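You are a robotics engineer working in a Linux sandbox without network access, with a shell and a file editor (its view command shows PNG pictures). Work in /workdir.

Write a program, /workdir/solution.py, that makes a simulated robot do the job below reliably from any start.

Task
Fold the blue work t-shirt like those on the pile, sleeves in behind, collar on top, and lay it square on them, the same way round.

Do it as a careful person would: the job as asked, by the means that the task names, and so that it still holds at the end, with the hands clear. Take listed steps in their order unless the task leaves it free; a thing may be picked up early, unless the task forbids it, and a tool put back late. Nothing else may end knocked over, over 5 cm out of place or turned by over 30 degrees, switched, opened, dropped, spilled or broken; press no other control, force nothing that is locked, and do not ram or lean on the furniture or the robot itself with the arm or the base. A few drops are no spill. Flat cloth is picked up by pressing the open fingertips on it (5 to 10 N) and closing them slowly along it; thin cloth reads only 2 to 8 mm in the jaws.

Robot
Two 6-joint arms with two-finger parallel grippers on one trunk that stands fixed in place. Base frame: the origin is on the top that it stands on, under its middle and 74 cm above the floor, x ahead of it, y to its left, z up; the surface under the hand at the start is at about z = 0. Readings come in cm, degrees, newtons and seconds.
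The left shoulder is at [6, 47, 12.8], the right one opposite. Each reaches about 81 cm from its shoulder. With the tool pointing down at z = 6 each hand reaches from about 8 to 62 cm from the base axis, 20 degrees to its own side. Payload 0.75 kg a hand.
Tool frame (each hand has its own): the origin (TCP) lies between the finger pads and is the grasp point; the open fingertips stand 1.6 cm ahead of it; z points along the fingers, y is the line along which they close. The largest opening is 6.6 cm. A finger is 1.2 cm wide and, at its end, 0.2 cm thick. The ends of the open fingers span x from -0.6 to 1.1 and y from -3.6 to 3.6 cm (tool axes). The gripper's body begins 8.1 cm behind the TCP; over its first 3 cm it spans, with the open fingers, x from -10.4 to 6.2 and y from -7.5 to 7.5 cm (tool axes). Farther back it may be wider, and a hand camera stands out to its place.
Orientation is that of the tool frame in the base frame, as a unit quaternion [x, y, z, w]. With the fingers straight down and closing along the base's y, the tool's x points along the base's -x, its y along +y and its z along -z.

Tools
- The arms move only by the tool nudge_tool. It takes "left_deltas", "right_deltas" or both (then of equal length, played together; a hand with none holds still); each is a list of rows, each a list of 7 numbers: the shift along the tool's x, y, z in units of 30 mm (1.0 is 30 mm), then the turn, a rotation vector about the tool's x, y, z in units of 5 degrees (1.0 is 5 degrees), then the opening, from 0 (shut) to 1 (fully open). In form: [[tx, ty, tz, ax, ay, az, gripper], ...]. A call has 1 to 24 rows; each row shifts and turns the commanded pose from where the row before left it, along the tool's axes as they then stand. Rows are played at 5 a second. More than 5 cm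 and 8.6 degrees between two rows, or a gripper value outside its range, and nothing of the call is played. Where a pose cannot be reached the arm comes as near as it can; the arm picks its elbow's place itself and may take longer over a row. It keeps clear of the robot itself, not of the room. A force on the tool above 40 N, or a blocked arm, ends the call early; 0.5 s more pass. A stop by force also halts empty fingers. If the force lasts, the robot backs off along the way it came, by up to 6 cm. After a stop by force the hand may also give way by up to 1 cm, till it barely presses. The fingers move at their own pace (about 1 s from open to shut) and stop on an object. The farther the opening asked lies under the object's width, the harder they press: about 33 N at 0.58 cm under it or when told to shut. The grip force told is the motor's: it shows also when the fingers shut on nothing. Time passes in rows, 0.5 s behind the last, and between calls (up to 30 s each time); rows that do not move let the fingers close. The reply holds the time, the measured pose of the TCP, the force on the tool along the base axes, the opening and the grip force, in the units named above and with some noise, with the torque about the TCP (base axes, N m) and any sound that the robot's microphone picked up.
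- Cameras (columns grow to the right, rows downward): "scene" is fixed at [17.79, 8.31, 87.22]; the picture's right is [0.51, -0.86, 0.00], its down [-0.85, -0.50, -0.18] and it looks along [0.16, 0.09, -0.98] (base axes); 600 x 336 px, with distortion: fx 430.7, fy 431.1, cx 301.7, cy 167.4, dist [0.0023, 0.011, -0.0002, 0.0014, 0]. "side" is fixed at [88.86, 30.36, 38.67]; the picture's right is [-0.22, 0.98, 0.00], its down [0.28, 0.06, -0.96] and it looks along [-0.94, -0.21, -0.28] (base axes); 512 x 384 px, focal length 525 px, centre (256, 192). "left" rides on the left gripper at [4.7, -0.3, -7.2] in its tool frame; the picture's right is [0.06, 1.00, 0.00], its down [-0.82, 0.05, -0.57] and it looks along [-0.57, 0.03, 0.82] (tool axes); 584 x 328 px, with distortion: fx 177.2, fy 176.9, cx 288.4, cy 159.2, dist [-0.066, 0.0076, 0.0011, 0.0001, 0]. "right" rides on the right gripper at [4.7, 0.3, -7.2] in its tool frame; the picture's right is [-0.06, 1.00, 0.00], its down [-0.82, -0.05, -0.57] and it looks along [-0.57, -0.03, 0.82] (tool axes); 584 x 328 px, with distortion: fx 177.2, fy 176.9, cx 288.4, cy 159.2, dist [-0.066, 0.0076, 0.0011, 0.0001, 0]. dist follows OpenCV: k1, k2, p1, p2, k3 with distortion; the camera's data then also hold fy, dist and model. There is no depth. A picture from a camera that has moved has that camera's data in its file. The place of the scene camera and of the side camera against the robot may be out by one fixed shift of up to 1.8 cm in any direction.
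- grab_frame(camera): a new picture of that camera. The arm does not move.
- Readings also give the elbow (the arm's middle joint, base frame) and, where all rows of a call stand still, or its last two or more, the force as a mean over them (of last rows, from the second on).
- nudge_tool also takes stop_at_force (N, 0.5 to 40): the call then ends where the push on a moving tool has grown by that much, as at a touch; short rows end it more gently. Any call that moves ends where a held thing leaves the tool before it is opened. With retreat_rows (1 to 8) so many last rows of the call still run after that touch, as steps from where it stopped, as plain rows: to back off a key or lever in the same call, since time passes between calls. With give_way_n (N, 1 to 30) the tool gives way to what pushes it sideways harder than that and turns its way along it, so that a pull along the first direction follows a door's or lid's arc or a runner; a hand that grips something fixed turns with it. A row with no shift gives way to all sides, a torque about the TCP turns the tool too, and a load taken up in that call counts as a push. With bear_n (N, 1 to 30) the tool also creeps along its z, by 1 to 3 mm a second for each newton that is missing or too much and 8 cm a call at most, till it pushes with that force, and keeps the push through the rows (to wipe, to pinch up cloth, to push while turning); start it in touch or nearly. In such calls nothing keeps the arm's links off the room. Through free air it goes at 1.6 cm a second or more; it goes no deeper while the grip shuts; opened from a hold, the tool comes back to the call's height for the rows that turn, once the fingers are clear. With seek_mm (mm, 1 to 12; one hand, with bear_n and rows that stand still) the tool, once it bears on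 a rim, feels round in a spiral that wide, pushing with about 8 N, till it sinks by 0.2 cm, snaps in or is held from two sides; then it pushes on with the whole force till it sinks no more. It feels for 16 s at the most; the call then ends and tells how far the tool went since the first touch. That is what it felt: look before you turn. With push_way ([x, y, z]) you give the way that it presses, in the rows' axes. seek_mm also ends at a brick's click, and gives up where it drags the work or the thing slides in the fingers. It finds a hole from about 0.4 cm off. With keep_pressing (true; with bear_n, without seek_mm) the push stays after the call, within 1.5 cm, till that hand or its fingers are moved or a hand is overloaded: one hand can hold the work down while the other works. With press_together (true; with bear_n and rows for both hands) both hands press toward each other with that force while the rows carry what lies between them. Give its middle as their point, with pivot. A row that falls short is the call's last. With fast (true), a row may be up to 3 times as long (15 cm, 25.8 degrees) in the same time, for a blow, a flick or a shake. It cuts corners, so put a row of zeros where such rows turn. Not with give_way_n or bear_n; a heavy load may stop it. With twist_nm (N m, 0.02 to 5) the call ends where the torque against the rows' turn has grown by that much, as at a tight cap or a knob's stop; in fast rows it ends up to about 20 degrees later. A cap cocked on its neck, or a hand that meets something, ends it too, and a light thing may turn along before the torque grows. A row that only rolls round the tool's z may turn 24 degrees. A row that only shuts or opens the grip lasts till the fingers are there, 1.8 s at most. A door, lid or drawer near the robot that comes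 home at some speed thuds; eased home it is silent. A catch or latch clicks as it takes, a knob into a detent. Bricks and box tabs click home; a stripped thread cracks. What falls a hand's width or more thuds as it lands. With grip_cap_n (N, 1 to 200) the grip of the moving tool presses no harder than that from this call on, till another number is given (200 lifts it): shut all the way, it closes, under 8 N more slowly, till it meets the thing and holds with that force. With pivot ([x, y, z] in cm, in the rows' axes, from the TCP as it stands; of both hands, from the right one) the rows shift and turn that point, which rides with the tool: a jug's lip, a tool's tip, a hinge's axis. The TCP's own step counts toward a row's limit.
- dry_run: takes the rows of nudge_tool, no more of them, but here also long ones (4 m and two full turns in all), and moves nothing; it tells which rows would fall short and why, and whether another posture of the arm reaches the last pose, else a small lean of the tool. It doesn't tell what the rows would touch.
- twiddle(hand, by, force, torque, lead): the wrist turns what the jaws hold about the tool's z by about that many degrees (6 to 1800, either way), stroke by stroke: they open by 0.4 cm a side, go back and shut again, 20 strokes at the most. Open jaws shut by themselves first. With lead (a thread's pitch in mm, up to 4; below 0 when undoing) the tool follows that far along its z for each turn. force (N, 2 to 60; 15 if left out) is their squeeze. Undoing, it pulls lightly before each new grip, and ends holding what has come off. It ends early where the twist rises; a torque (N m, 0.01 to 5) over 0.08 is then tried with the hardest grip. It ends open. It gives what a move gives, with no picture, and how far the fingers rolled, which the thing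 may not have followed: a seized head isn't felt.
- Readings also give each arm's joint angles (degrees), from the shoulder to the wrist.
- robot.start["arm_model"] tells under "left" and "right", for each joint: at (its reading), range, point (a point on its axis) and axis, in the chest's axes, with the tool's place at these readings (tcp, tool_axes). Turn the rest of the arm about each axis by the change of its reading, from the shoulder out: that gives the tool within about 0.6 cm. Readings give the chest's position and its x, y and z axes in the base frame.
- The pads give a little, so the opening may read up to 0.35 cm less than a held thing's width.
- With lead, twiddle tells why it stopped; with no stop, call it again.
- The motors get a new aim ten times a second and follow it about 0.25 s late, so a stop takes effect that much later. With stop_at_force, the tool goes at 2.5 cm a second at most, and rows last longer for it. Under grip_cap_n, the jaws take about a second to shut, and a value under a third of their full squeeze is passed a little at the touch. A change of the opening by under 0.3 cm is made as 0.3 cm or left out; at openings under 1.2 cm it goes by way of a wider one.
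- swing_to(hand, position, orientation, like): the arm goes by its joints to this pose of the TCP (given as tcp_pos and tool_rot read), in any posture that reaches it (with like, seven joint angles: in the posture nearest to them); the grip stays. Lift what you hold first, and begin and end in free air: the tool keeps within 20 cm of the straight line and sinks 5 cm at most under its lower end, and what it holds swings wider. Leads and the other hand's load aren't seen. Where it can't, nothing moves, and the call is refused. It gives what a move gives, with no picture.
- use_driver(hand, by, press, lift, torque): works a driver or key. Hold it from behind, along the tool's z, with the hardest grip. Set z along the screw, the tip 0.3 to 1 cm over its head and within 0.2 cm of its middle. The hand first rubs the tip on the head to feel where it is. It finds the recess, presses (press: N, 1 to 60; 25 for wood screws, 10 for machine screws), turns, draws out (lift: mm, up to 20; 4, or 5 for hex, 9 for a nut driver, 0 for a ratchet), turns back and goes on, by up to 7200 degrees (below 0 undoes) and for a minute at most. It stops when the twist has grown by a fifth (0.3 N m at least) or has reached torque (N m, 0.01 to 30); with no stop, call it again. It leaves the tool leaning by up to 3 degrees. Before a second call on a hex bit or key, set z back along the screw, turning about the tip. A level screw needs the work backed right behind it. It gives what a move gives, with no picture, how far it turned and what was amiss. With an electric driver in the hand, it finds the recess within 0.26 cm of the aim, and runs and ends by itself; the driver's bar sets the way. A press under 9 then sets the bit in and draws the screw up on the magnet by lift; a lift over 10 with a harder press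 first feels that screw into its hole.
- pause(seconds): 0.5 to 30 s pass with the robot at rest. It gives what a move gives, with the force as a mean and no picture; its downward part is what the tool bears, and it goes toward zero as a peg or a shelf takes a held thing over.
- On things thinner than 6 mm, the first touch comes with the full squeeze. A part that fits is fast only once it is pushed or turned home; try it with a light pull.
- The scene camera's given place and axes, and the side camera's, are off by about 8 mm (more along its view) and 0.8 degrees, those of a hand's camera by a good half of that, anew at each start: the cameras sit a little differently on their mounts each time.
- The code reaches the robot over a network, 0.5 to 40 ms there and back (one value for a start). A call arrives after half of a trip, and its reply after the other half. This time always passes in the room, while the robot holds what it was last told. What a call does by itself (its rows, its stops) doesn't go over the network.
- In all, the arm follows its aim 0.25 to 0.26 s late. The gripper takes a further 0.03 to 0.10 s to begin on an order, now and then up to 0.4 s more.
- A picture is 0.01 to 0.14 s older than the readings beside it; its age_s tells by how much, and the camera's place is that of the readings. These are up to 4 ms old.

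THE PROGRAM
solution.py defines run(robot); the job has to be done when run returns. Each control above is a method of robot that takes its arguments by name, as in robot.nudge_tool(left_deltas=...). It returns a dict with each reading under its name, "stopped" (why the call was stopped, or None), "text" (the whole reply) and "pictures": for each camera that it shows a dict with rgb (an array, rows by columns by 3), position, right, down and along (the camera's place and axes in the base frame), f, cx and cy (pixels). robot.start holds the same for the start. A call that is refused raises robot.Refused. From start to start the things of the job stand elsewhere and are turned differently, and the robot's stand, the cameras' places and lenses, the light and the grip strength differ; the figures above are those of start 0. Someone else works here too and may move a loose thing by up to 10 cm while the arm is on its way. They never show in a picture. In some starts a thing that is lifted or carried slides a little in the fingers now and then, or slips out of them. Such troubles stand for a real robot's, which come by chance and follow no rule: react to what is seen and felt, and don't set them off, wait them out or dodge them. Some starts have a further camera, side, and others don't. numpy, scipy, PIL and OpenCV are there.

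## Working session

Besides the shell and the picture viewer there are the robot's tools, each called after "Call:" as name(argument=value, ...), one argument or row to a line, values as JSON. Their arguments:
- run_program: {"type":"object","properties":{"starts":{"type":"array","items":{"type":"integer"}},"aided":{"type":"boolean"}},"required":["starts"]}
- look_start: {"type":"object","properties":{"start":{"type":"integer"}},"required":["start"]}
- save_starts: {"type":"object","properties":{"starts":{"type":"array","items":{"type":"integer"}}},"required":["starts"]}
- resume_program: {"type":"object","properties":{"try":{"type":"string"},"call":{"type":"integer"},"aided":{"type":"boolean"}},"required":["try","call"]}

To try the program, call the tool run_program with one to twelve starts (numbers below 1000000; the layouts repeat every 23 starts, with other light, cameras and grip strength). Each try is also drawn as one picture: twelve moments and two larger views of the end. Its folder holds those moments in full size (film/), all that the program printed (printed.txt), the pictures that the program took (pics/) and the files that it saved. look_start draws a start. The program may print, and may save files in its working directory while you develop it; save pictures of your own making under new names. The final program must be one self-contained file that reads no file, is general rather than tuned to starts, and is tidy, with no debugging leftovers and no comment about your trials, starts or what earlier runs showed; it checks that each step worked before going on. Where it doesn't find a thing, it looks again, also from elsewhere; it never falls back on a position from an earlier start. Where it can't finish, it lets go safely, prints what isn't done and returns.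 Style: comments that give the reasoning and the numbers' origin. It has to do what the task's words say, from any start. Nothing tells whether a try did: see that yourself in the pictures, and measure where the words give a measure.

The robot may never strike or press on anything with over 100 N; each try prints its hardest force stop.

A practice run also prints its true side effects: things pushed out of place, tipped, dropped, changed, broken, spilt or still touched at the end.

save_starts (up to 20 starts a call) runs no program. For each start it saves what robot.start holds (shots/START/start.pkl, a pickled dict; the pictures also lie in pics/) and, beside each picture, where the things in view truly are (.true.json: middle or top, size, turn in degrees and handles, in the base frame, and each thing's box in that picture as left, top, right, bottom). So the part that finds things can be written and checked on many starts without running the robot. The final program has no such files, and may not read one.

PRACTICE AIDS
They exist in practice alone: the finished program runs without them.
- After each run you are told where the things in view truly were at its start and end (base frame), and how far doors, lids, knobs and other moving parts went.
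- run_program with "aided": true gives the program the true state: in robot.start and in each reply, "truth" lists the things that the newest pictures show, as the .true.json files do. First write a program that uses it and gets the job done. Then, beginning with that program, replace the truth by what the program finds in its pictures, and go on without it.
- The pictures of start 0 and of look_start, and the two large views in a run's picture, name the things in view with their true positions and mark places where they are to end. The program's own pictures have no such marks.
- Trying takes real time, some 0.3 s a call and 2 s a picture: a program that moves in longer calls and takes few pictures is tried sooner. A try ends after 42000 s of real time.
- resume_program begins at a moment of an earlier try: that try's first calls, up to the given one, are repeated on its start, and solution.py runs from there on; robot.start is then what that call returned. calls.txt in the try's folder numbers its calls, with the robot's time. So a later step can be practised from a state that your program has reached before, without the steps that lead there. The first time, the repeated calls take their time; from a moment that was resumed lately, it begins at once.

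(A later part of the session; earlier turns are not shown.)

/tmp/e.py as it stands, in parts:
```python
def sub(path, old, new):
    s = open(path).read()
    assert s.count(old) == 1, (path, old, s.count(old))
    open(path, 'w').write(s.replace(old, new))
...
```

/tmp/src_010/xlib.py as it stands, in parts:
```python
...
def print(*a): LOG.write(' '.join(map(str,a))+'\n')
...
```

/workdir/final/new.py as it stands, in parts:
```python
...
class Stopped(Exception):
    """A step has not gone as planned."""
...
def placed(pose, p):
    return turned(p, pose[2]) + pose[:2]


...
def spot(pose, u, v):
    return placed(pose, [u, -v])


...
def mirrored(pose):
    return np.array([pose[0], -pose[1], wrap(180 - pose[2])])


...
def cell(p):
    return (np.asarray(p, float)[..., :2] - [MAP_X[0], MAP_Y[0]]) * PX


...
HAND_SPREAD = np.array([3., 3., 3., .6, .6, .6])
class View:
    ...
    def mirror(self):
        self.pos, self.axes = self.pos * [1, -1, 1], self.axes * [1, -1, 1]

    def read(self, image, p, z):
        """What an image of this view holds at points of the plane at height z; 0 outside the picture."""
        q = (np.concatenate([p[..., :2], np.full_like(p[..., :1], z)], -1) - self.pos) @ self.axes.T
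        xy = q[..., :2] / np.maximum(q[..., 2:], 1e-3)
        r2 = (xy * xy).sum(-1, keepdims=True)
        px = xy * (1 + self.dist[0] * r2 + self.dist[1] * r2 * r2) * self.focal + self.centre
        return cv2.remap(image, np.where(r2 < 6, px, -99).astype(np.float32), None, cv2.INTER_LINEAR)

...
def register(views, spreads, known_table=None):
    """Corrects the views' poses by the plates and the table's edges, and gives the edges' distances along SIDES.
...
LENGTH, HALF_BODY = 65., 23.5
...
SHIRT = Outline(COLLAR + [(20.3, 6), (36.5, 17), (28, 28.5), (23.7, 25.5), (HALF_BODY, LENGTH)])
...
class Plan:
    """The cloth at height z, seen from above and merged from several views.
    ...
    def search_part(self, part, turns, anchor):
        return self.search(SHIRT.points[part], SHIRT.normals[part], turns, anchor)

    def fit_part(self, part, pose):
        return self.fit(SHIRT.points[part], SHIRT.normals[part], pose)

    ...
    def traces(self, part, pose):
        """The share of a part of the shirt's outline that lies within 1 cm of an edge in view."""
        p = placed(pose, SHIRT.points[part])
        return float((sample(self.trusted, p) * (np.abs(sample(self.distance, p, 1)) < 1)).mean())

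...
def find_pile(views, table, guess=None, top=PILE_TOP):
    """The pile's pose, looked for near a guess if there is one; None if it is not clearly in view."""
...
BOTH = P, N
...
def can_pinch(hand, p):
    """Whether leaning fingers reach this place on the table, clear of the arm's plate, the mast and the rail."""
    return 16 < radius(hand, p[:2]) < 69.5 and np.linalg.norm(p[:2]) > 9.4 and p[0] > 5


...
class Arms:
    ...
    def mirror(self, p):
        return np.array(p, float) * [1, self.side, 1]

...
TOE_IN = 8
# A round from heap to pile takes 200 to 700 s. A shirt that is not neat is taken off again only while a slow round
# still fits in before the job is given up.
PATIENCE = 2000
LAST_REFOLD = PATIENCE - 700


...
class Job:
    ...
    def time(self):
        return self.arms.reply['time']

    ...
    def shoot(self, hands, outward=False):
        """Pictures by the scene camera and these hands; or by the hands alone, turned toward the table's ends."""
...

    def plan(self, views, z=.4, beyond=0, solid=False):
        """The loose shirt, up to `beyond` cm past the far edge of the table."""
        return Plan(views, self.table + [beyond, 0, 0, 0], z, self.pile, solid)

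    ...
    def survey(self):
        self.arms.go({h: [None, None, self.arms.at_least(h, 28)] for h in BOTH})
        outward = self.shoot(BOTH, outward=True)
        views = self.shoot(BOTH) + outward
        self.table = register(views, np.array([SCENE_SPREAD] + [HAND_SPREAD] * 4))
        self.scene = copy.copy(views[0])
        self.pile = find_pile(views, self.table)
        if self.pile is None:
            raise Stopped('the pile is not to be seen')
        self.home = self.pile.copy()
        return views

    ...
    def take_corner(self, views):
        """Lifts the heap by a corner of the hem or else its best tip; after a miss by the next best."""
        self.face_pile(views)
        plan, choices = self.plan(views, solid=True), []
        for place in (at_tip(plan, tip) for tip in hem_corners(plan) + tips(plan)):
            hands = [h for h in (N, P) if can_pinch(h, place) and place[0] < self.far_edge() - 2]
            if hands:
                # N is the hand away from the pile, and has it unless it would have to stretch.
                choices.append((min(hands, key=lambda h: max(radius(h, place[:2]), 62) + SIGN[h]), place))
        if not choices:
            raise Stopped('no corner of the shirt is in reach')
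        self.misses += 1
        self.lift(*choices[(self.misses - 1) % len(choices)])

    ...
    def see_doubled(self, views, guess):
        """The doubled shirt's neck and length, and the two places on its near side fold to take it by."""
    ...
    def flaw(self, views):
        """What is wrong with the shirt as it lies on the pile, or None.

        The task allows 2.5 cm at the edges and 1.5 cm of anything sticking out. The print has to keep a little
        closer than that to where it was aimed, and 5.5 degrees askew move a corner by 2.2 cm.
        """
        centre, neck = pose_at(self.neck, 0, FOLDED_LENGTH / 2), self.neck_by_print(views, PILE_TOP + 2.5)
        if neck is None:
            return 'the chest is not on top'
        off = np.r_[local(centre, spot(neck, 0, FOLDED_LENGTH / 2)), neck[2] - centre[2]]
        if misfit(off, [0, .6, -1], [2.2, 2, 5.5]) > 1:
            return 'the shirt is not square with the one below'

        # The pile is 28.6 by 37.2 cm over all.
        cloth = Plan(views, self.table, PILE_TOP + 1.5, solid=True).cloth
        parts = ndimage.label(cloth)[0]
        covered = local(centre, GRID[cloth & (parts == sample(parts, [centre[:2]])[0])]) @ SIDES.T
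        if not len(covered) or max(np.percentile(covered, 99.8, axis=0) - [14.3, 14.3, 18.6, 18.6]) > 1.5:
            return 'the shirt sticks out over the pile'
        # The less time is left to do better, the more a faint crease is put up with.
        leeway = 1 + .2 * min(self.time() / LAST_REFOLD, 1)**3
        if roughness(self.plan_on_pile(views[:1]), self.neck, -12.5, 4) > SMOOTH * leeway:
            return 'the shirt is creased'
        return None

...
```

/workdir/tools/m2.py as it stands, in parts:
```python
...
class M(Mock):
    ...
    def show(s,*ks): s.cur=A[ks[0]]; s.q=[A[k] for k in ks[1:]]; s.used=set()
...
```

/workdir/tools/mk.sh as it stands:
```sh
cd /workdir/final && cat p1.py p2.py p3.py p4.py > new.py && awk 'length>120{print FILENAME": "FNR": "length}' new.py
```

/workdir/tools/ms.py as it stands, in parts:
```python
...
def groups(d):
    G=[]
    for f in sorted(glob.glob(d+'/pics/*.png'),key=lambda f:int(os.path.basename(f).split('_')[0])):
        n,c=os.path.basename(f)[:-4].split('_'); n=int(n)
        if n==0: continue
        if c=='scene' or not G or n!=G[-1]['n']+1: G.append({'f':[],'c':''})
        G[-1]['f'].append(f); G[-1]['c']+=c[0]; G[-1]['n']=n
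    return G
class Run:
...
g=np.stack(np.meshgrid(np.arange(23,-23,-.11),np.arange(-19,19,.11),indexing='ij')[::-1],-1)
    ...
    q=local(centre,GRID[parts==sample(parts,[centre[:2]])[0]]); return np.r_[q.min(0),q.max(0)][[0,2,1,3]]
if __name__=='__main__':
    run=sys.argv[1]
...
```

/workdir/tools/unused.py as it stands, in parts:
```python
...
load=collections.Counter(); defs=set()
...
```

```bash
cd /workdir; cat > /tmp/e3.py <<'EOF'
exec(open('/tmp/e.py').read().split("sub(p3,")[0])
sub(p4, '''    def plan(self, views, z=.4, beyond=0, solid=False):
''', '''    def views_of_ends(self):
        """Further views, toward the table's ends, for what the usual ones do not show."""
        views = self.shoot(BOTH, outward=True)
        register(views, np.array([HAND_SPREAD] * 2), self.table)
        return views

    def plan(self, views, z=.4, beyond=0, solid=False):
''')
sub(p4, """            outward = self.shoot(BOTH, outward=True)
            register(outward, np.array([HAND_SPREAD] * 2), self.table)
            seen = find_pile(views + outward, self.table, self.pile, top)
""", """            seen = find_pile(views + self.views_of_ends(), self.table, self.pile, top)
""")
sub(p4, """        plan, choices = self.plan(views, solid=True), []
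""", """        plan, choices = self.plan(views, solid=True), []
        if not plan.area:
            plan = self.plan(views + self.views_of_ends(), solid=True)
""")
sub(p4, """            raise Stopped('no corner of the shirt is in reach')""",
 """            raise Stopped('no corner of the shirt is in reach' if plan.area else 'the shirt is not on the table')""")
sub(p4, """# A round from heap to pile takes 200 to 700 s. A shirt that is not neat is taken off again only while a slow round
# still fits in before the job is given up.
PATIENCE = 2000
LAST_REFOLD = PATIENCE - 700
""", """# Laying the heap out flat takes 100 to 400 s. A shirt that is not neat is taken off the pile again only while that
# still fits in before the job is given up.
PATIENCE = 1100
LAST_REFOLD = PATIENCE - 400
""")
sub(p4, """        # The less time is left to do better, the more a faint crease is put up with.
        leeway = 1 + .2 * min(self.time() / LAST_REFOLD, 1)**3
""", """        # Each refold risks a slip, so the longer the job has taken, the more a faint crease is put up with.
        leeway = 1 + .3 * min(self.time() / 900, 1)**2
""")
EOF
python /tmp/e3.py; sh tools/mk.sh; python tools/unused.py; (timeout 300 python tools/syn2.py 1 /workdir/final/new.py > /tmp/syn.txt 2>&1 &) ; cd tools; cat > mc.py <<'EOF'
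from ms import *
import glob,os
sys.path.insert(0,'/workdir/bak'); import solution_035 as O
cache={}
for run in('035',):
  for f in sorted(glob.glob(f'/workdir/out/d{run}_*.pkl')):
    tag=os.path.basename(f)[5:-4]; st=tag[:-1]; D=pickle.load(open(f,'rb'))
    if st not in cache: cache={st:Run(run,st)}
    R=cache[st]; s=D['s']; A=R.views(D['k'])
    if s<0:
        for x in A: x.mirror()
    out=[]
    for K in Job,O.Job:
        J=K.__new__(K); J.table=R.table[[0,1,3,2]] if s<0 else R.table; J.arms=type('A',(),{'side':s}); J.pile=D['pile']
        out.append(J.see_doubled(A,np.array([41.6,-.2,-22.8]))[0])
    print(tag,(out[0]-out[1]).round(1),end='; ')
EOF
python mc.py; sleep 45; tail /tmp/syn.txt
```

```text
never used: ['_', '__init__', 'run']
undefined: set()
attrs undefined: set()
186a [0. 0. 0.]; 186b [0. 0. 0.]; 188a [0. 0. 0.]; 188b [0. 0. 0.]; 188c [0. 0. 0.]; 190a [0. 0. 0.]; 190b [0. 0. 0.]; 190c [0. 0. 0.]; 190d [0. 0. 0.]; 190e [0. 0. 0.]; 191a [-2.8  2.6  4.3]; 193a [0. 0. 0.]; 195a [0. 0. 0.]; 197a [0. 0. 0.]; 199a [0. 0. 0.]; 203a [0. 0. 0.]; 203b [0. 0. 0.]; 204a [0. 0. 0.]; push_pile 1 3; take_corner 1 15; take_tail 1 20; find_shoulder 1 40; free_tip 1 44; take_tail 2 54; find_shoulder 2 74; free_tip 2 78; take_tail 3 79; take_tail 4 97; find_shoulder 3 117; hang_by_side 1 121; change_sides 1 130; lay_flat 1 134; hang_by_side 2 145; change_sides 2 154; hang_by_side 3 162; lay_flat 2 171; double 1 180; push_pile 2 209; push_pile 3 220; push_pile 4 227; push_pile 5 236; lay_on_pile 1 299; judge_lay 1 312; judge_lay 2 322; judge_lay 3 332; judge_lay 4 343; judge_lay 5 353; pat 1 355; flaw 1 366; Beginning again after 366 s: the shirt sticks out over the pile
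recover 1 366; take_off_pile 1 368; put_down 1 372; push_pile 6 382; push_pile 7 390; push_pile 8 400; take_corner 2 413; take_tail 5 418; find_shoulder 4 439; hang_by_side 4 443; lay_flat 3 452; double 2 462; push_pile 9 485; push_pile 10 495; push_pile 11 506; lay_on_pile 2 569; judge_lay 6 581; judge_lay 7 591; judge_lay 8 602; judge_lay 9 612; judge_lay 10 622; pat 2 624; flaw 2 635; push_pile 12 636; push_pile 13 643; 
END 654.4000000000001 [31.87493358 24.12246901 74.00125889] [33.1, 23.7, 4.9] 82.0
```

```bash
cd /workdir; cp final/new.py solution.py; cp solution.py bak/solution_036.py; python -c "import solution"
```

```text
(no output)
```

Call:
run_program(
  starts=[205,206,207,208,210,212,215,217,219,221],
)

```text
start 205: the program ran to its end; ended at 1167 s after 598 calls; force stops 0; side effects: none; picture: runs/036_start205/film.png
truly, at the start (base frame, cm): blue work t-shirt middle [29.8, 10.6, 4.4], its own corners (two of the hem, then the upper outer ends) [[27.1, 4.2, 0.1], [37.9, 22.2, 0.9], [37.8, 11.9, 0.1], [34.9, 9.3, 0.1]], the middle of its top edge [39.6, 12.7, 0.1], 14% lying open; folded blue t-shirt middle [35.9, 62.8, 4.9], turned 97.0 degrees; folded blue t-shirt middle [35.0, 61.5, 2.9], turned 98.0 degrees; folded blue t-shirt middle [35.4, 62.2, 0.9], turned 95.0 degrees
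truly, at the end (base frame, cm): blue work t-shirt middle [33.0, -18.0, 4.5], its own corners (two of the hem, then the upper outer ends) [[26.0, -20.3, 1.6], [32.0, -9.3, 0.1], [27.1, -4.1, 1.8], [27.9, -21.3, 10.9]], the middle of its top edge [29.5, -19.8, 3.7], 15% lying open; folded blue t-shirt middle [37.7, 64.0, 4.9], turned 100.0 degrees; folded blue t-shirt middle [36.7, 64.0, 2.9], turned 99.0 degrees; folded blue t-shirt middle [37.2, 64.4, 0.9], turned 97.0 degrees
Beginning again after 135 s: the cross fold is out of place
Beginning again after 238 s: the pinch is empty
Beginning again after 516 s: the shirt is creased
Beginning again after 834 s: stopped in row 5 (right hand): the held thing left the tool; the commanded pose is now the measured one
The shirt is not folded neatly on the pile: the shirt has not come to lie flat in time

start 206: the program ran to its end; ended at 258 s after 139 calls; force stops 0; side effects: none; picture: runs/036_start206/film.png
truly, at the start (base frame, cm): blue work t-shirt middle [34.6, -17.4, 4.4], its own corners (two of the hem, then the upper outer ends) [[36.5, -24.1, 0.1], [33.6, -3.2, 0.8], [40.0, -11.3, 0.1], [39.4, -15.2, 0.1]], the middle of its top edge [40.9, -9.5, 0.1], 14% lying open; folded blue t-shirt middle [33.9, 20.2, 4.9], turned 77.0 degrees; folded blue t-shirt middle [32.7, 20.1, 2.9], turned 78.0 degrees; folded blue t-shirt middle [33.4, 20.3, 0.9], turned 76.0 degrees
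truly, at the end (base frame, cm): blue work t-shirt middle [36.4, 16.6, 7.3], its own corners (two of the hem, then the upper outer ends) [[21.9, 15.1, 6.0], [25.2, 23.3, 6.0], [29.6, 13.9, 6.0], [30.8, 17.7, 6.5]], the middle of its top edge [20.1, 24.2, 6.3], 27% lying open

start 207: the program ran to its end; ended at 228 s after 121 calls; force stops 0; side effects: none; picture: runs/036_start207/film.png
truly, at the start (base frame, cm): blue work t-shirt middle [41.1, 7.0, 4.4], its own corners (two of the hem, then the upper outer ends) [[38.7, 0.5, 0.1], [48.7, 18.9, 0.8], [49.0, 8.7, 0.1], [46.2, 5.9, 0.1]], the middle of its top edge [50.9, 9.6, 0.1], 14% lying open; folded blue t-shirt middle [36.8, 60.7, 4.9], turned 93.0 degrees; folded blue t-shirt middle [35.8, 59.5, 2.9], turned 94.0 degrees; folded blue t-shirt middle [36.2, 60.4, 0.9], turned 92.0 degrees
truly, at the end (base frame, cm): blue work t-shirt middle [36.7, 60.5, 7.0], its own corners (two of the hem, then the upper outer ends) [[24.9, 54.4, 6.3], [21.2, 67.9, 6.2], [32.3, 56.7, 6.0], [30.3, 59.3, 6.3]], the middle of its top edge [19.3, 56.8, 6.0], 29% lying open; folded blue t-shirt middle [35.0, 60.3, 4.9], turned 98.0 degrees; folded blue t-shirt middle [34.8, 59.7, 2.9], turned 100.0 degrees; folded blue t-shirt middle [35.2, 60.2, 0.9], turned 99.0 degrees

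start 208: the program ran to its end; ended at 548 s after 298 calls; force stops 1, the hardest at 40 N; side effects: none; picture: runs/036_start208/film.png
truly, at the start (base frame, cm): blue work t-shirt middle [34.8, -17.4, 4.4], its own corners (two of the hem, then the upper outer ends) [[36.8, -24.1, 0.1], [34.0, -3.2, 0.8], [40.3, -11.4, 0.1], [39.7, -15.3, 0.1]], the middle of its top edge [41.3, -9.6, 0.1], 14% lying open; folded blue t-shirt middle [33.1, 23.7, 4.9], turned 82.0 degrees; folded blue t-shirt middle [31.9, 23.9, 2.9], turned 84.0 degrees; folded blue t-shirt middle [32.6, 24.4, 0.9], turned 81.0 degrees
truly, at the end (base frame, cm): blue work t-shirt middle [36.7, 24.4, 7.1], its own corners (two of the hem, then the upper outer ends) [[26.1, 21.8, 7.7], [23.4, 29.6, 6.0], [34.4, 18.3, 6.0], [30.6, 23.7, 6.2]], the middle of its top edge [18.6, 27.1, 6.1], 28% lying open; folded blue t-shirt middle [34.3, 24.5, 4.9], turned 85.0 degrees; folded blue t-shirt middle [33.0, 24.7, 2.9], turned 87.0 degrees
Beginning again after 183 s: the cross fold is out of place
A push on the pile broke off: stopped in row 6 (left hand): the force on the tool passed its limit at 40 N (the readings are from after the stop); the commanded pose is now the measured one

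start 210: the program ran to its end; ended at 825 s after 421 calls; force stops 0; side effects: none; picture: runs/036_start210/film.png
truly, at the start (base frame, cm): blue work t-shirt middle [23.5, 16.2, 4.4], its own corners (two of the hem, then the upper outer ends) [[25.0, 23.0, 0.1], [17.5, 3.4, 0.9], [15.8, 13.5, 0.1], [18.2, 16.6, 0.1]], the middle of its top edge [14.2, 12.4, 0.1], 14% lying open; folded blue t-shirt middle [31.0, -23.1, 4.9], turned -101.0 degrees; folded blue t-shirt middle [32.1, -23.2, 2.9], turned -100.0 degrees; folded blue t-shirt middle [31.4, -23.4, 0.9], turned -102.0 degrees
truly, at the end (base frame, cm): blue work t-shirt middle [29.4, -20.6, 7.0], its own corners (two of the hem, then the upper outer ends) [[44.7, -18.0, 6.0], [38.8, -28.8, 7.2], [32.8, -22.8, 6.4], [35.3, -25.5, 6.0]], the middle of its top edge [43.7, -26.2, 6.0], 29% lying open
Beginning again after 179 s: the shirt is creased
Beginning again after 379 s: stopped in row 9 (right hand): the held thing left the tool; the commanded pose is now the measured one
Beginning again after 398 s: stopped in row 4 (left hand): the held thing left the tool; the commanded pose is now the measured one
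Beginning again after 631 s: stopped in row 3 (right hand): the held thing left the tool; the commanded pose is now the measured one
The shirt is not folded neatly on the pile: the shirt is creased

start 212: the program ran to its end; ended at 357 s after 180 calls; force stops 0; side effects: none; picture: runs/036_start212/film.png
truly, at the start (base frame, cm): blue work t-shirt middle [39.6, -20.9, 4.4], its own corners (two of the hem, then the upper outer ends) [[37.7, -27.6, 0.1], [46.3, -8.4, 0.8], [47.4, -18.6, 0.1], [44.8, -21.6, 0.1]], the middle of its top edge [49.1, -17.6, 0.1], 14% lying open; folded blue t-shirt middle [31.1, 20.2, 4.9], turned 78.0 degrees; folded blue t-shirt middle [30.0, 20.1, 2.9], turned 79.0 degrees; folded blue t-shirt middle [30.7, 20.3, 0.9], turned 76.0 degrees
truly, at the end (base frame, cm): blue work t-shirt middle [34.0, 19.9, 7.2], its own corners (two of the hem, then the upper outer ends) [[19.0, 15.9, 6.0], [19.9, 27.1, 6.0], [30.6, 16.3, 6.9], [28.9, 21.7, 6.3]], the middle of its top edge [16.3, 25.3, 6.1], 29% lying open

start 215: the program ran to its end; ended at 1130 s after 630 calls; force stops 0; side effects: none; picture: runs/036_start215/film.png
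truly, at the start (base frame, cm): blue work t-shirt middle [28.5, -20.9, 4.4], its own corners (two of the hem, then the upper outer ends) [[26.8, -27.7, 0.1], [34.8, -8.3, 0.9], [36.2, -18.4, 0.1], [33.8, -21.5, 0.1]], the middle of its top edge [37.9, -17.4, 0.1], 14% lying open; folded blue t-shirt middle [28.7, 15.9, 4.9], turned 82.0 degrees; folded blue t-shirt middle [27.5, 16.1, 2.9], turned 83.0 degrees; folded blue t-shirt middle [28.2, 16.6, 0.9], turned 81.0 degrees
truly, at the end (base frame, cm): blue work t-shirt middle [34.5, -18.4, 3.2], its own corners (two of the hem, then the upper outer ends) [[21.6, -14.4, 1.7], [25.7, -0.1, 1.1], [42.1, -0.5, 2.4], [29.1, -16.0, 9.3]], the middle of its top edge [38.0, -21.1, 5.3], 22% lying open
The shirt is not folded neatly on the pile: the shirt has not come to lie flat in time

start 217: the program ran to its end; ended at 239 s after 131 calls; force stops 0; side effects: none; picture: runs/036_start217/film.png
truly, at the start (base frame, cm): blue work t-shirt middle [39.1, -16.7, 4.4], its own corners (two of the hem, then the upper outer ends) [[37.4, -23.5, 0.1], [45.5, -4.1, 0.9], [46.8, -14.3, 0.1], [44.3, -17.4, 0.1]], the middle of its top edge [48.6, -13.3, 0.1], 14% lying open; folded blue t-shirt middle [35.8, 28.4, 4.9], turned 88.0 degrees; folded blue t-shirt middle [34.5, 27.9, 2.9], turned 89.0 degrees; folded blue t-shirt middle [35.2, 28.8, 0.9], turned 86.0 degrees
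truly, at the end (base frame, cm): blue work t-shirt middle [37.4, 28.0, 7.2], its own corners (two of the hem, then the upper outer ends) [[24.0, 17.8, 6.0], [28.6, 27.8, 6.6], [32.9, 24.1, 6.0], [28.9, 19.3, 8.8]], the middle of its top edge [19.4, 30.7, 6.1], 29% lying open; folded blue t-shirt middle [35.3, 28.6, 4.9], turned 86.0 degrees; folded blue t-shirt middle [33.4, 29.0, 2.9], turned 86.0 degrees; folded blue t-shirt middle [33.9, 29.8, 0.9], turned 84.0 degrees

start 219: the program ran to its end; ended at 715 s after 373 calls; force stops 1, the hardest at 44 N; side effects: none; picture: runs/036_start219/film.png
truly, at the start (base frame, cm): blue work t-shirt middle [24.9, 26.9, 4.4], its own corners (two of the hem, then the upper outer ends) [[23.2, 33.7, 0.1], [25.1, 12.8, 0.8], [19.2, 21.1, 0.1], [20.0, 25.0, 0.1]], the middle of its top edge [18.2, 19.4, 0.1], 13% lying open; folded blue t-shirt middle [27.1, -13.5, 4.9], turned -92.0 degrees; folded blue t-shirt middle [28.4, -13.0, 2.9], turned -91.0 degrees; folded blue t-shirt middle [27.8, -13.9, 0.9], turned -94.0 degrees
truly, at the end (base frame, cm): blue work t-shirt middle [26.3, -12.2, 7.1], its own corners (two of the hem, then the upper outer ends) [[40.5, -9.2, 6.0], [37.0, -16.7, 7.2], [29.8, -14.9, 6.6], [32.4, -15.8, 6.0]], the middle of its top edge [44.5, -12.0, 6.1], 29% lying open
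Beginning again after 170 s: the shirt is creased
Beginning again after 392 s: stopped in row 19 (right hand): the force on the tool passed its limit at 44 N (the readings are from after the stop); the commanded pose is now the measured one

start 221: the program ran to its end; ended at 1025 s after 496 calls; force stops 2, the hardest at 40 N; side effects: none; picture: runs/036_start221/film.png
truly, at the start (base frame, cm): blue work t-shirt middle [22.0, 23.3, 4.4], its own corners (two of the hem, then the upper outer ends) [[22.9, 30.2, 0.1], [17.1, 10.1, 0.8], [14.6, 20.0, 0.1], [16.7, 23.3, 0.1]], the middle of its top edge [13.0, 18.7, 0.1], 14% lying open; folded blue t-shirt middle [28.6, -18.3, 4.9], turned -93.0 degrees; folded blue t-shirt middle [29.8, -18.0, 2.9], turned -92.0 degrees; folded blue t-shirt middle [29.2, -18.9, 0.9], turned -95.0 degrees
truly, at the end (base frame, cm): blue work t-shirt middle [27.3, -17.2, 7.0], its own corners (two of the hem, then the upper outer ends) [[42.5, -13.3, 6.0], [39.3, -23.4, 7.2], [33.6, -19.6, 6.2], [31.2, -22.5, 6.0]], the middle of its top edge [45.3, -19.6, 6.0], 29% lying open
A push on the pile broke off: stopped in row 14 (right hand): the force on the tool passed its limit at 40 N (the readings are from after the stop); the commanded pose is now the measured one
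Beginning again after 326 s: the shirt is creased
Beginning again after 438 s: stopped in row 15 (right hand): the held thing left the tool; the commanded pose is now the measured one
```

```bash
cd /workdir; cp -r runs/036_* keep/; ls -ld --time-style=full-iso runs/036* | awk '{print $7,$9}'; cat tools/fe.py; ls runs/036_start215; head -30 runs/036_start215/calls.txt; cat tools/replay.py | head -60; head -5 tools/rp.py tools/tl.py tools/vw.py
```

```text
05:18:47.778976855 runs/036_start205
02:09:02.442496640 runs/036_start206
02:08:54.742496315 runs/036_start207
03:14:32.250662393 runs/036_start208
03:58:40.298774083 runs/036_start210
02:37:55.558569740 runs/036_start212
05:36:59.191022889 runs/036_start215
02:03:31.238482670 runs/036_start217
03:40:16.962727546 runs/036_start219
04:48:07.830899249 runs/036_start221
import sys,glob,cv2,numpy as np
ims=[]
for d in sorted(glob.glob(f'/workdir/runs/{sys.argv[1]}_start*')):
    f=cv2.imread(d+'/film.png'); h,w=f.shape[:2]
    big=f[600:,:w//2]; small=f[400:600,3*w//4:]
    m=(big[...,0]>200)&(big[...,2]>200)&(big[...,1]<80); y,x=np.nonzero(m)
    cx,cy=((x.min()+x.max())//2,(y.min()+y.max())//2) if len(x) else (160,200)
    c=cv2.getRectSubPix(big,(230,230),(float(cx),float(cy)))
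    c=np.clip(cv2.resize(c,(420,420),interpolation=cv2.INTER_CUBIC)*1.5,0,255).astype(np.uint8)
    cv2.putText(c,d.split('start')[-1],(4,412),0,.7,(0,0,255),2); ims.append(c)
while len(ims)%4: ims.append(ims[0]*0)
cv2.imwrite('/workdir/out/a.png',np.vstack([np.hstack(ims[i:i+4]) for i in range(0,len(ims),4)]))
calls.txt
film
film.png
pics
printed.txt
solution.py
1 0.7 s nudge_tool
2 2.5 s nudge_tool
3 2.5 s grab_frame
4 2.6 s grab_frame
5 3.5 s nudge_tool
6 3.5 s grab_frame
7 3.5 s grab_frame
8 3.5 s grab_frame
9 8.4 s nudge_tool
10 11.1 s nudge_tool
11 13.2 s nudge_tool
12 13.2 s grab_frame
13 13.3 s grab_frame
14 13.3 s grab_frame
15 18.0 s nudge_tool
16 22.9 s nudge_tool
17 26.8 s nudge_tool
18 26.8 s grab_frame
19 26.8 s grab_frame
20 26.8 s grab_frame
21 37.4 s nudge_tool
22 39.0 s nudge_tool
23 41.1 s nudge_tool
24 44.8 s nudge_tool
25 44.8 s grab_frame
26 44.8 s grab_frame
27 50.1 s nudge_tool
28 52.5 s nudge_tool
29 53.4 s nudge_tool
30 54.1 s nudge_tool
"""replay.py RUN START MODULE OUT: recorded pictures and readings through a program; saves its commands"""
import sys,re,importlib.util,time; sys.path[:0]=['/workdir/tools','/workdir/src']
from mock import *
from lk import looks
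from rp import pic
run,st,mod,out=sys.argv[1:5]
os.makedirs('/tmp/replay',exist_ok=True); os.chdir('/tmp/replay')
sp=importlib.util.spec_from_file_location('sol',mod); J=importlib.util.module_from_spec(sp); sp.loader.exec_module(J)
L=[l for l in looks(run,st) if l['tag'] not in('hang','above','before','end','final')]
pics=[(c,f) for l in L for c,f in l['files'].items()]
lines=open(f'/workdir/keep/{run}_start{st}/log.txt').read().split('\n'); moves=[]
for i,l in enumerate(lines):
    if l.startswith('t='):
        ex=lines[i+1] if lines[i+1].startswith('    >>') else ''
        nxt=[x for x in lines[i+1:i+3] if x.startswith('STOPPED')]
        moves.append((float(l[2:].split()[0]),{h:(eval(e),float(o)) for h,e,o in re.findall(r'([PN])\[.*?\] t\d+ e(\[.*?\]) F\[.*?\] o([\d.]+)',l)},ex))
class End(BaseException): pass
calls=[]; A=[]
i0=J.Arms.__init__
def init(s,r): i0(s,r); A.append(s)
J.Arms.__init__=init
class R(Mock):
    def nudge_tool(s,**k):
        calls.append(k); r=dict(Mock.nudge_tool(s,**k))
        if not moves: raise End('moves')
        t,hs,ex=moves.pop(0); a=A[0]
        if {a.name[h]+'_deltas' for h in hs}!=set(k)-{'fast'}: raise End('other hands')
        for h,(e,o) in hs.items(): s.err[a.name[h]]=(np.array(e)*[1,a.side,1],o)
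        for n,(e,o) in s.err.items(): r[n+'_tcp_pos']=(np.array(r[n+'_tcp_pos'])+e).tolist(); r[n+'_opening']=o
        r['time']=t; r['text']=ex
        if 'left the tool' in ex or 'force on the tool' in ex: r['stopped']=ex
        return r
    def grab_frame(s,camera):
        calls.append(camera)
        if not pics or pics[0][0]!=camera: raise End('other picture')
        return {'pictures':{camera:pic(pics.pop(0)[1])}}
r=R(int(st)%23); r.err={}; t0=time.time()
try: J.run(r); why='returned'
except End as e: why=str(e)
print(st,os.path.basename(mod),why,'calls',len(calls),'left',len(moves),len(pics),f'{time.time()-t0:.0f}s')
pickle.dump(calls,open(out,'wb'))
==> tools/rp.py <==
"""replay of a look: Plan from saved pictures"""
import sys,json; sys.path[:0]=['/workdir/tools','/workdir/src']
from lk import looks
from sight import *
def pic(f):

==> tools/tl.py <==
import glob,re,sys
for d in sorted(glob.glob('/workdir/keep/02[3458]_start*')):
    out=[];state=None;n=0;last=None
    for l in open(d+'/log.txt'):
        if re.search(r'# \d+ tail',l): n+=1; state='tail'

==> tools/vw.py <==
import json, numpy as np, cv2, glob
def load(f):
    p=json.load(open(f[:-4]+'.json')); p={k:(np.array(v) if isinstance(v,list) else v) for k,v in p.items()}
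    p['rgb']=cv2.imread(f)[:,:,::-1].copy(); return p
def proj(p,P):
```

```bash
cd /workdir/tools; cat > seq.py <<'EOF'
"""seq.py RUN START [first last]: all scene pictures in order"""
import sys,glob,os,cv2,numpy as np
run,st=sys.argv[1:3]; d=f'/workdir/keep/{run}_start{st}'
fs=sorted(glob.glob(d+'/pics/*.png'),key=lambda f:int(os.path.basename(f).split('_')[0]))
fs=[f for f in fs if not os.path.basename(f).startswith('000')]
T=[(l.split()[0],l.split()[1]) for l in open(d+'/calls.txt') if 'grab' in l]
ims=[]
for i,f in enumerate(fs):
    if 'scene' not in f: continue
    n=0
    while i+n+1<len(fs) and 'scene' not in fs[i+n+1]: n+=1
    im=cv2.resize(cv2.imread(f),(320,180),interpolation=cv2.INTER_AREA)
    im=(255*(im/255)**.7).astype(np.uint8)
    cv2.putText(im,f'{len(ims)} p{os.path.basename(f)[:3]} c{T[i][0]} t{float(T[i][1]):.0f} +{n}',(2,12),0,.42,(0,0,255),1); ims.append(im)
print(len(ims))
a,b=map(int,sys.argv[3:5]) if sys.argv[3:] else (0,48)
ims=ims[a:b]
while len(ims)%6: ims.append(ims[0]*0)
cv2.imwrite(f'/workdir/out/{sys.argv[5] if sys.argv[5:] else "a"}.png',np.vstack([np.hstack(ims[i:i+6]) for i in range(0,len(ims),6)]))
EOF
python seq.py 036 215 0 42 a; python seq.py 036 215 42 90 b
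```

```text
84
84
```

View /workdir/out/a.png

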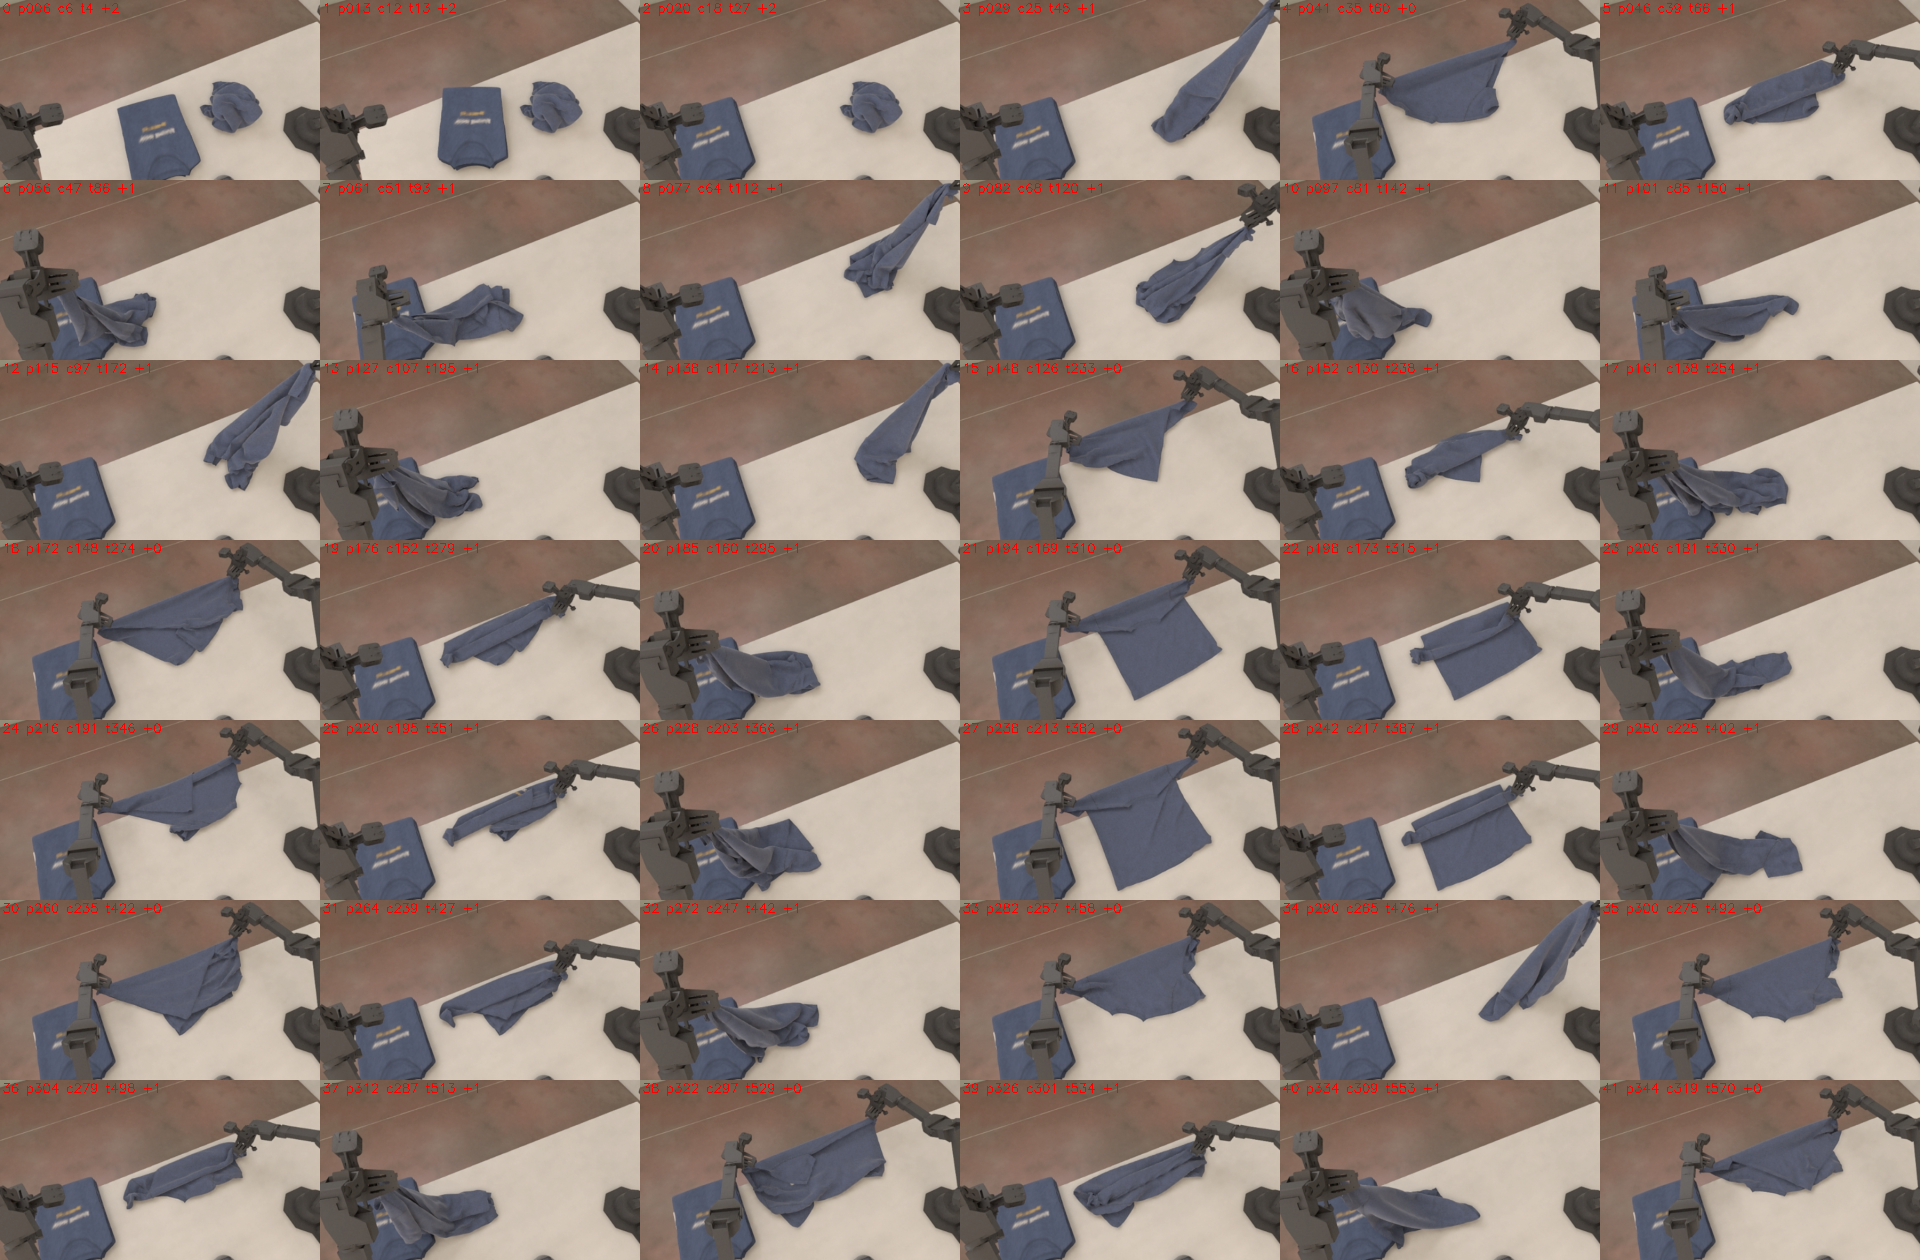

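View /workdir/out/b.png

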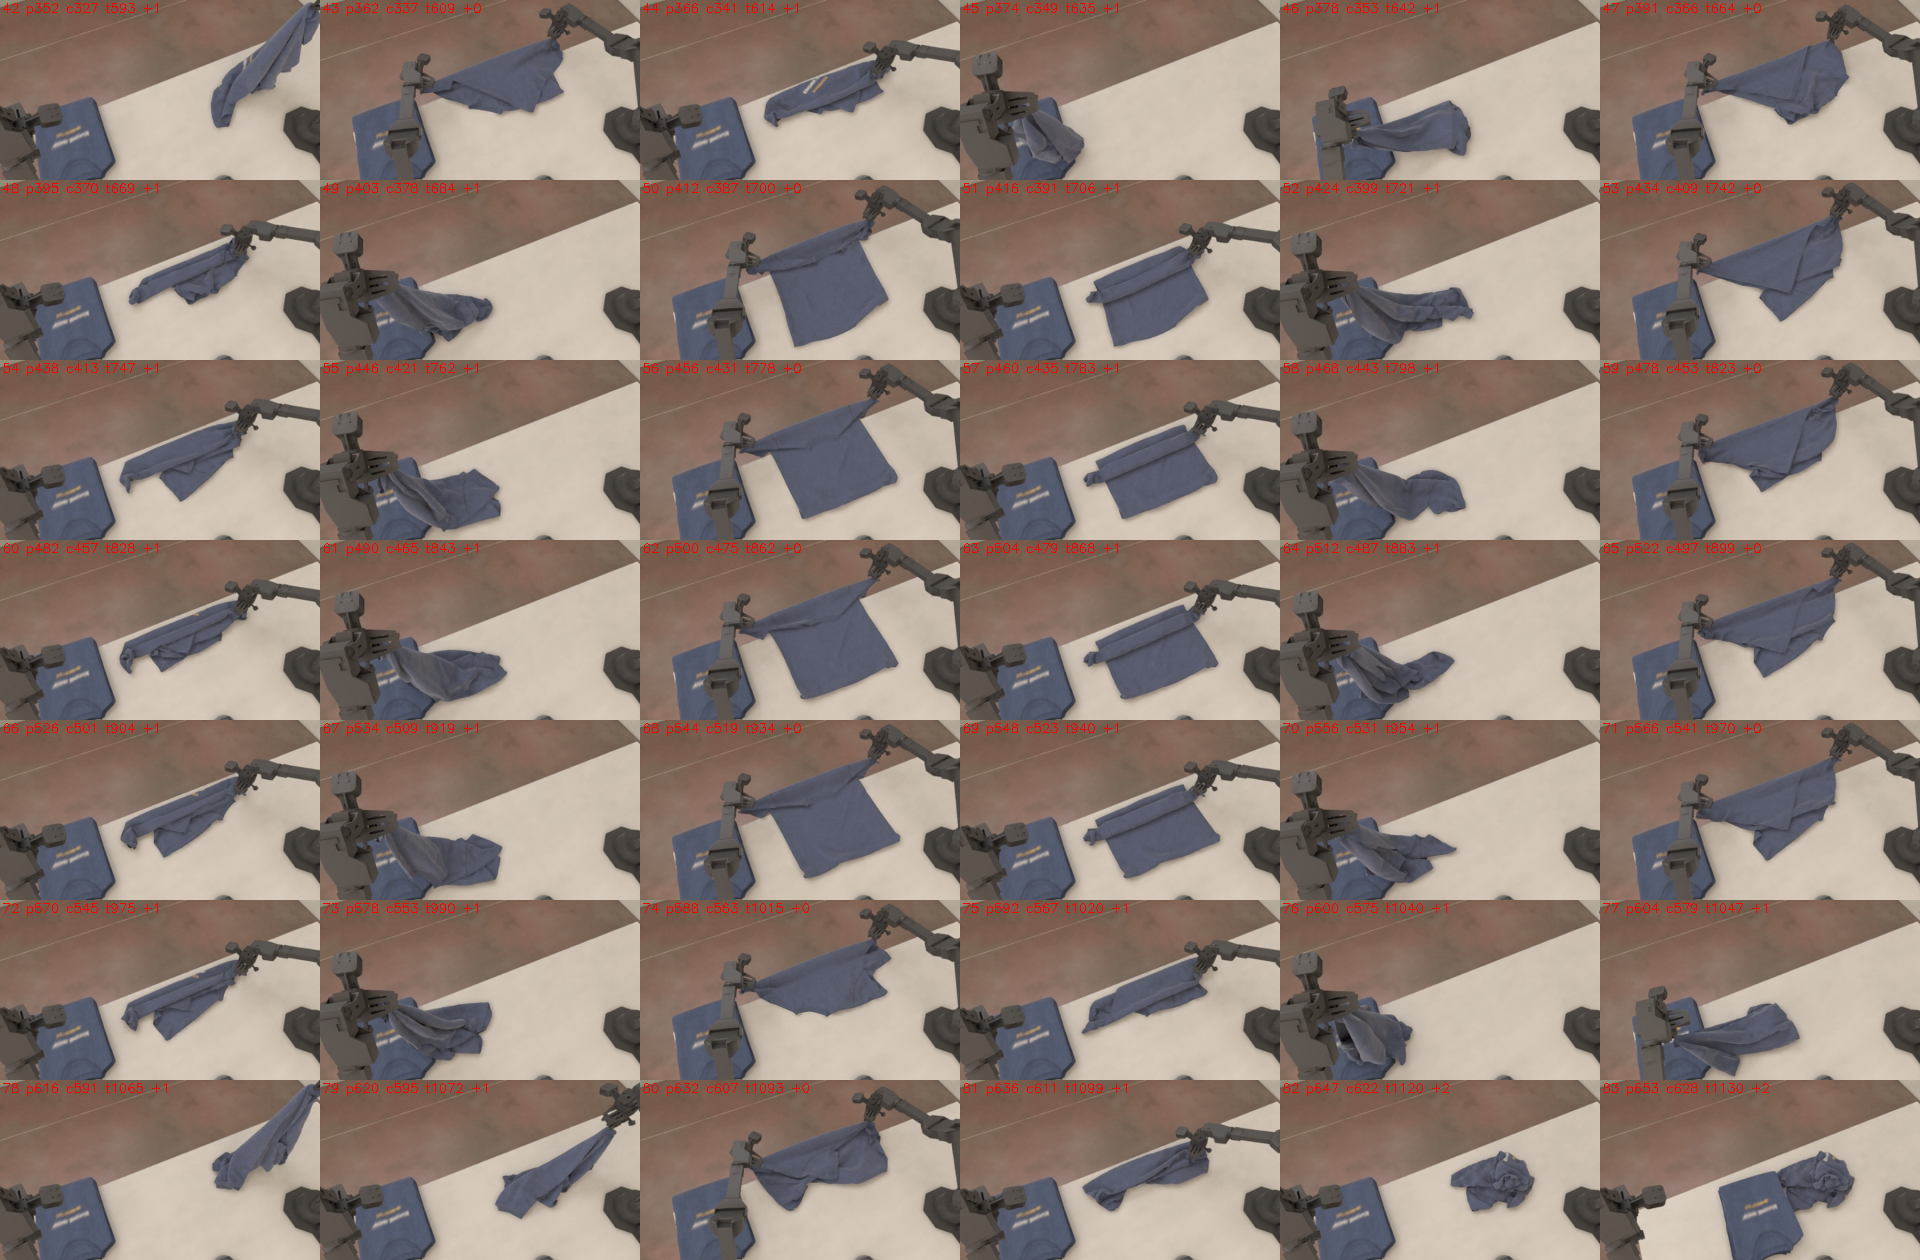

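```bash
cd /workdir/tools; cat > fs.py <<'EOF'
"""fs.py RUN START idx...: free_shoulder on lone scene pictures"""
from ms import *
def scenes(R): return [i for i,g in enumerate(R.G) if g['c'][0]=='s']
def draw(plan,poses,txt):
    im=np.clip(255*(plan.rgb[...,::-1]*1.0)**.5,0,255).astype(np.uint8); k=2.
    im=cv2.resize(im,None,fx=k,fy=k)
    for pose,col in poses:
        for p in cell(placed(pose,SHIRT.points))*k: cv2.circle(im,(int(p[1]),int(p[0])),1,col,-1)
    (x0,y0),(x1,y1)=(cell([[15,-55],[72,55]])*k).astype(int)
    im=np.ascontiguousarray(im[x0:x1,y0:y1]); im=cv2.resize(im,(620,int(620*im.shape[0]/im.shape[1])))
    cv2.putText(im,txt,(2,14),0,.5,(0,0,255),1); return im
if __name__=='__main__':
  R=Run(*sys.argv[1:3]); S=scenes(R); print('table',R.table.round(1)); ims=[]
  s=np.sign(R.home[1]); pile=np.array([39,54*s,R.home[2]]) if abs(R.home[1])<49 else R.home
  for a in sys.argv[3:]:
    k=S[int(a)]; best=None
    for side in 1,-1:
        v=R.views(k)[:1]; table=R.table; pl=pile
        if side<0: v[0].mirror(); table=table[[0,1,3,2]]; pl=mirrored(pile)
        plan=Plan(v,table,.4,pl); held=np.array([min(table[0]+7,67),-6*np.sign(pl[1])-37])
        corner=np.array([2-HALF_BODY,2-LENGTH]); pieces=(np.abs(U)<9)&(V<5),(U<-9)&(U>-30)&(V<14),(U<-29)&(V>12)&(V<27)
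        for turns in range(30,51,5),range(55,66,5),range(10,26,5),range(70,86,5):
            pose=plan.search_part((U<9)&(V<40),turns,(corner,held,15)); pose=plan.fit_part((U<8)&(U>-30)&(V<14),pose)[0]
            t=np.array([plan.traces(p,pose) for p in pieces]); d=np.linalg.norm(placed(pose,corner)-held); sc=t.sum()-.02*max(d-8,0)
            if best is None or sc>best[0]: best=sc,plan,pose,f'{a} side {side} {t.round(2)} d{d:.0f} sc{sc:.2f} {pose.round()} {can_pinch(P,spot(pose,-17.2,7.1))}'
    print(best[3]); ims.append(draw(best[1],[(best[2],(0,0,255))],best[3]))
  while len(ims)%3: ims.append(ims[0]*0)
  cv2.imwrite('/workdir/out/a.png',np.vstack([np.hstack(ims[i:i+3]) for i in range(0,len(ims),3)]))
EOF
python fs.py 036 215 4 18 24 30 33 35 38 41 43 47 53 59 65 71 74; python seq.py 036 205 30 84 b
```

```text
table [54.4  nan 64.9  nan]
4 side 1 [0.65 0.88 0.33] d11 sc1.80 [42. 23. 44.] True
18 side 1 [0.05 1.   0.43] d9 sc1.45 [59. 25. 13.] True
24 side -1 [0.65 0.42 0.71] d18 sc1.59 [43. 36. 49.] True
30 side -1 [0.65 0.54 0.43] d22 sc1.34 [36. 32. 59.] True
33 side 1 [1.   1.   0.29] d15 sc2.15 [36.  7. 56.] True
35 side 1 [0.9  0.88 0.24] d8 sc2.01 [44. 19. 41.] True
38 side 1 [0.75 0.67 0.  ] d21 sc1.15 [45. 29. 15.] True
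41 side 1 [0.8  0.79 0.76] d20 sc2.11 [37.  7. 61.] True
43 side 1 [1.   0.54 0.86] d18 sc2.20 [39.  8. 56.] True
47 side -1 [0.85 0.54 0.1 ] d19 sc1.27 [34. 32. 58.] True
53 side -1 [0.45 0.79 0.52] d9 sc1.74 [37. 31. 48.] True
59 side -1 [0.65 0.88 0.38] d21 sc1.65 [37. 26. 60.] True
65 side -1 [0.45 0.96 0.95] d13 sc2.26 [39. 27. 51.] True
71 side -1 [0.8  0.62 0.52] d16 sc1.80 [37. 26. 55.] True
74 side 1 [0.95 0.75 0.38] d11 sc2.02 [45. 17. 43.] True
74
```

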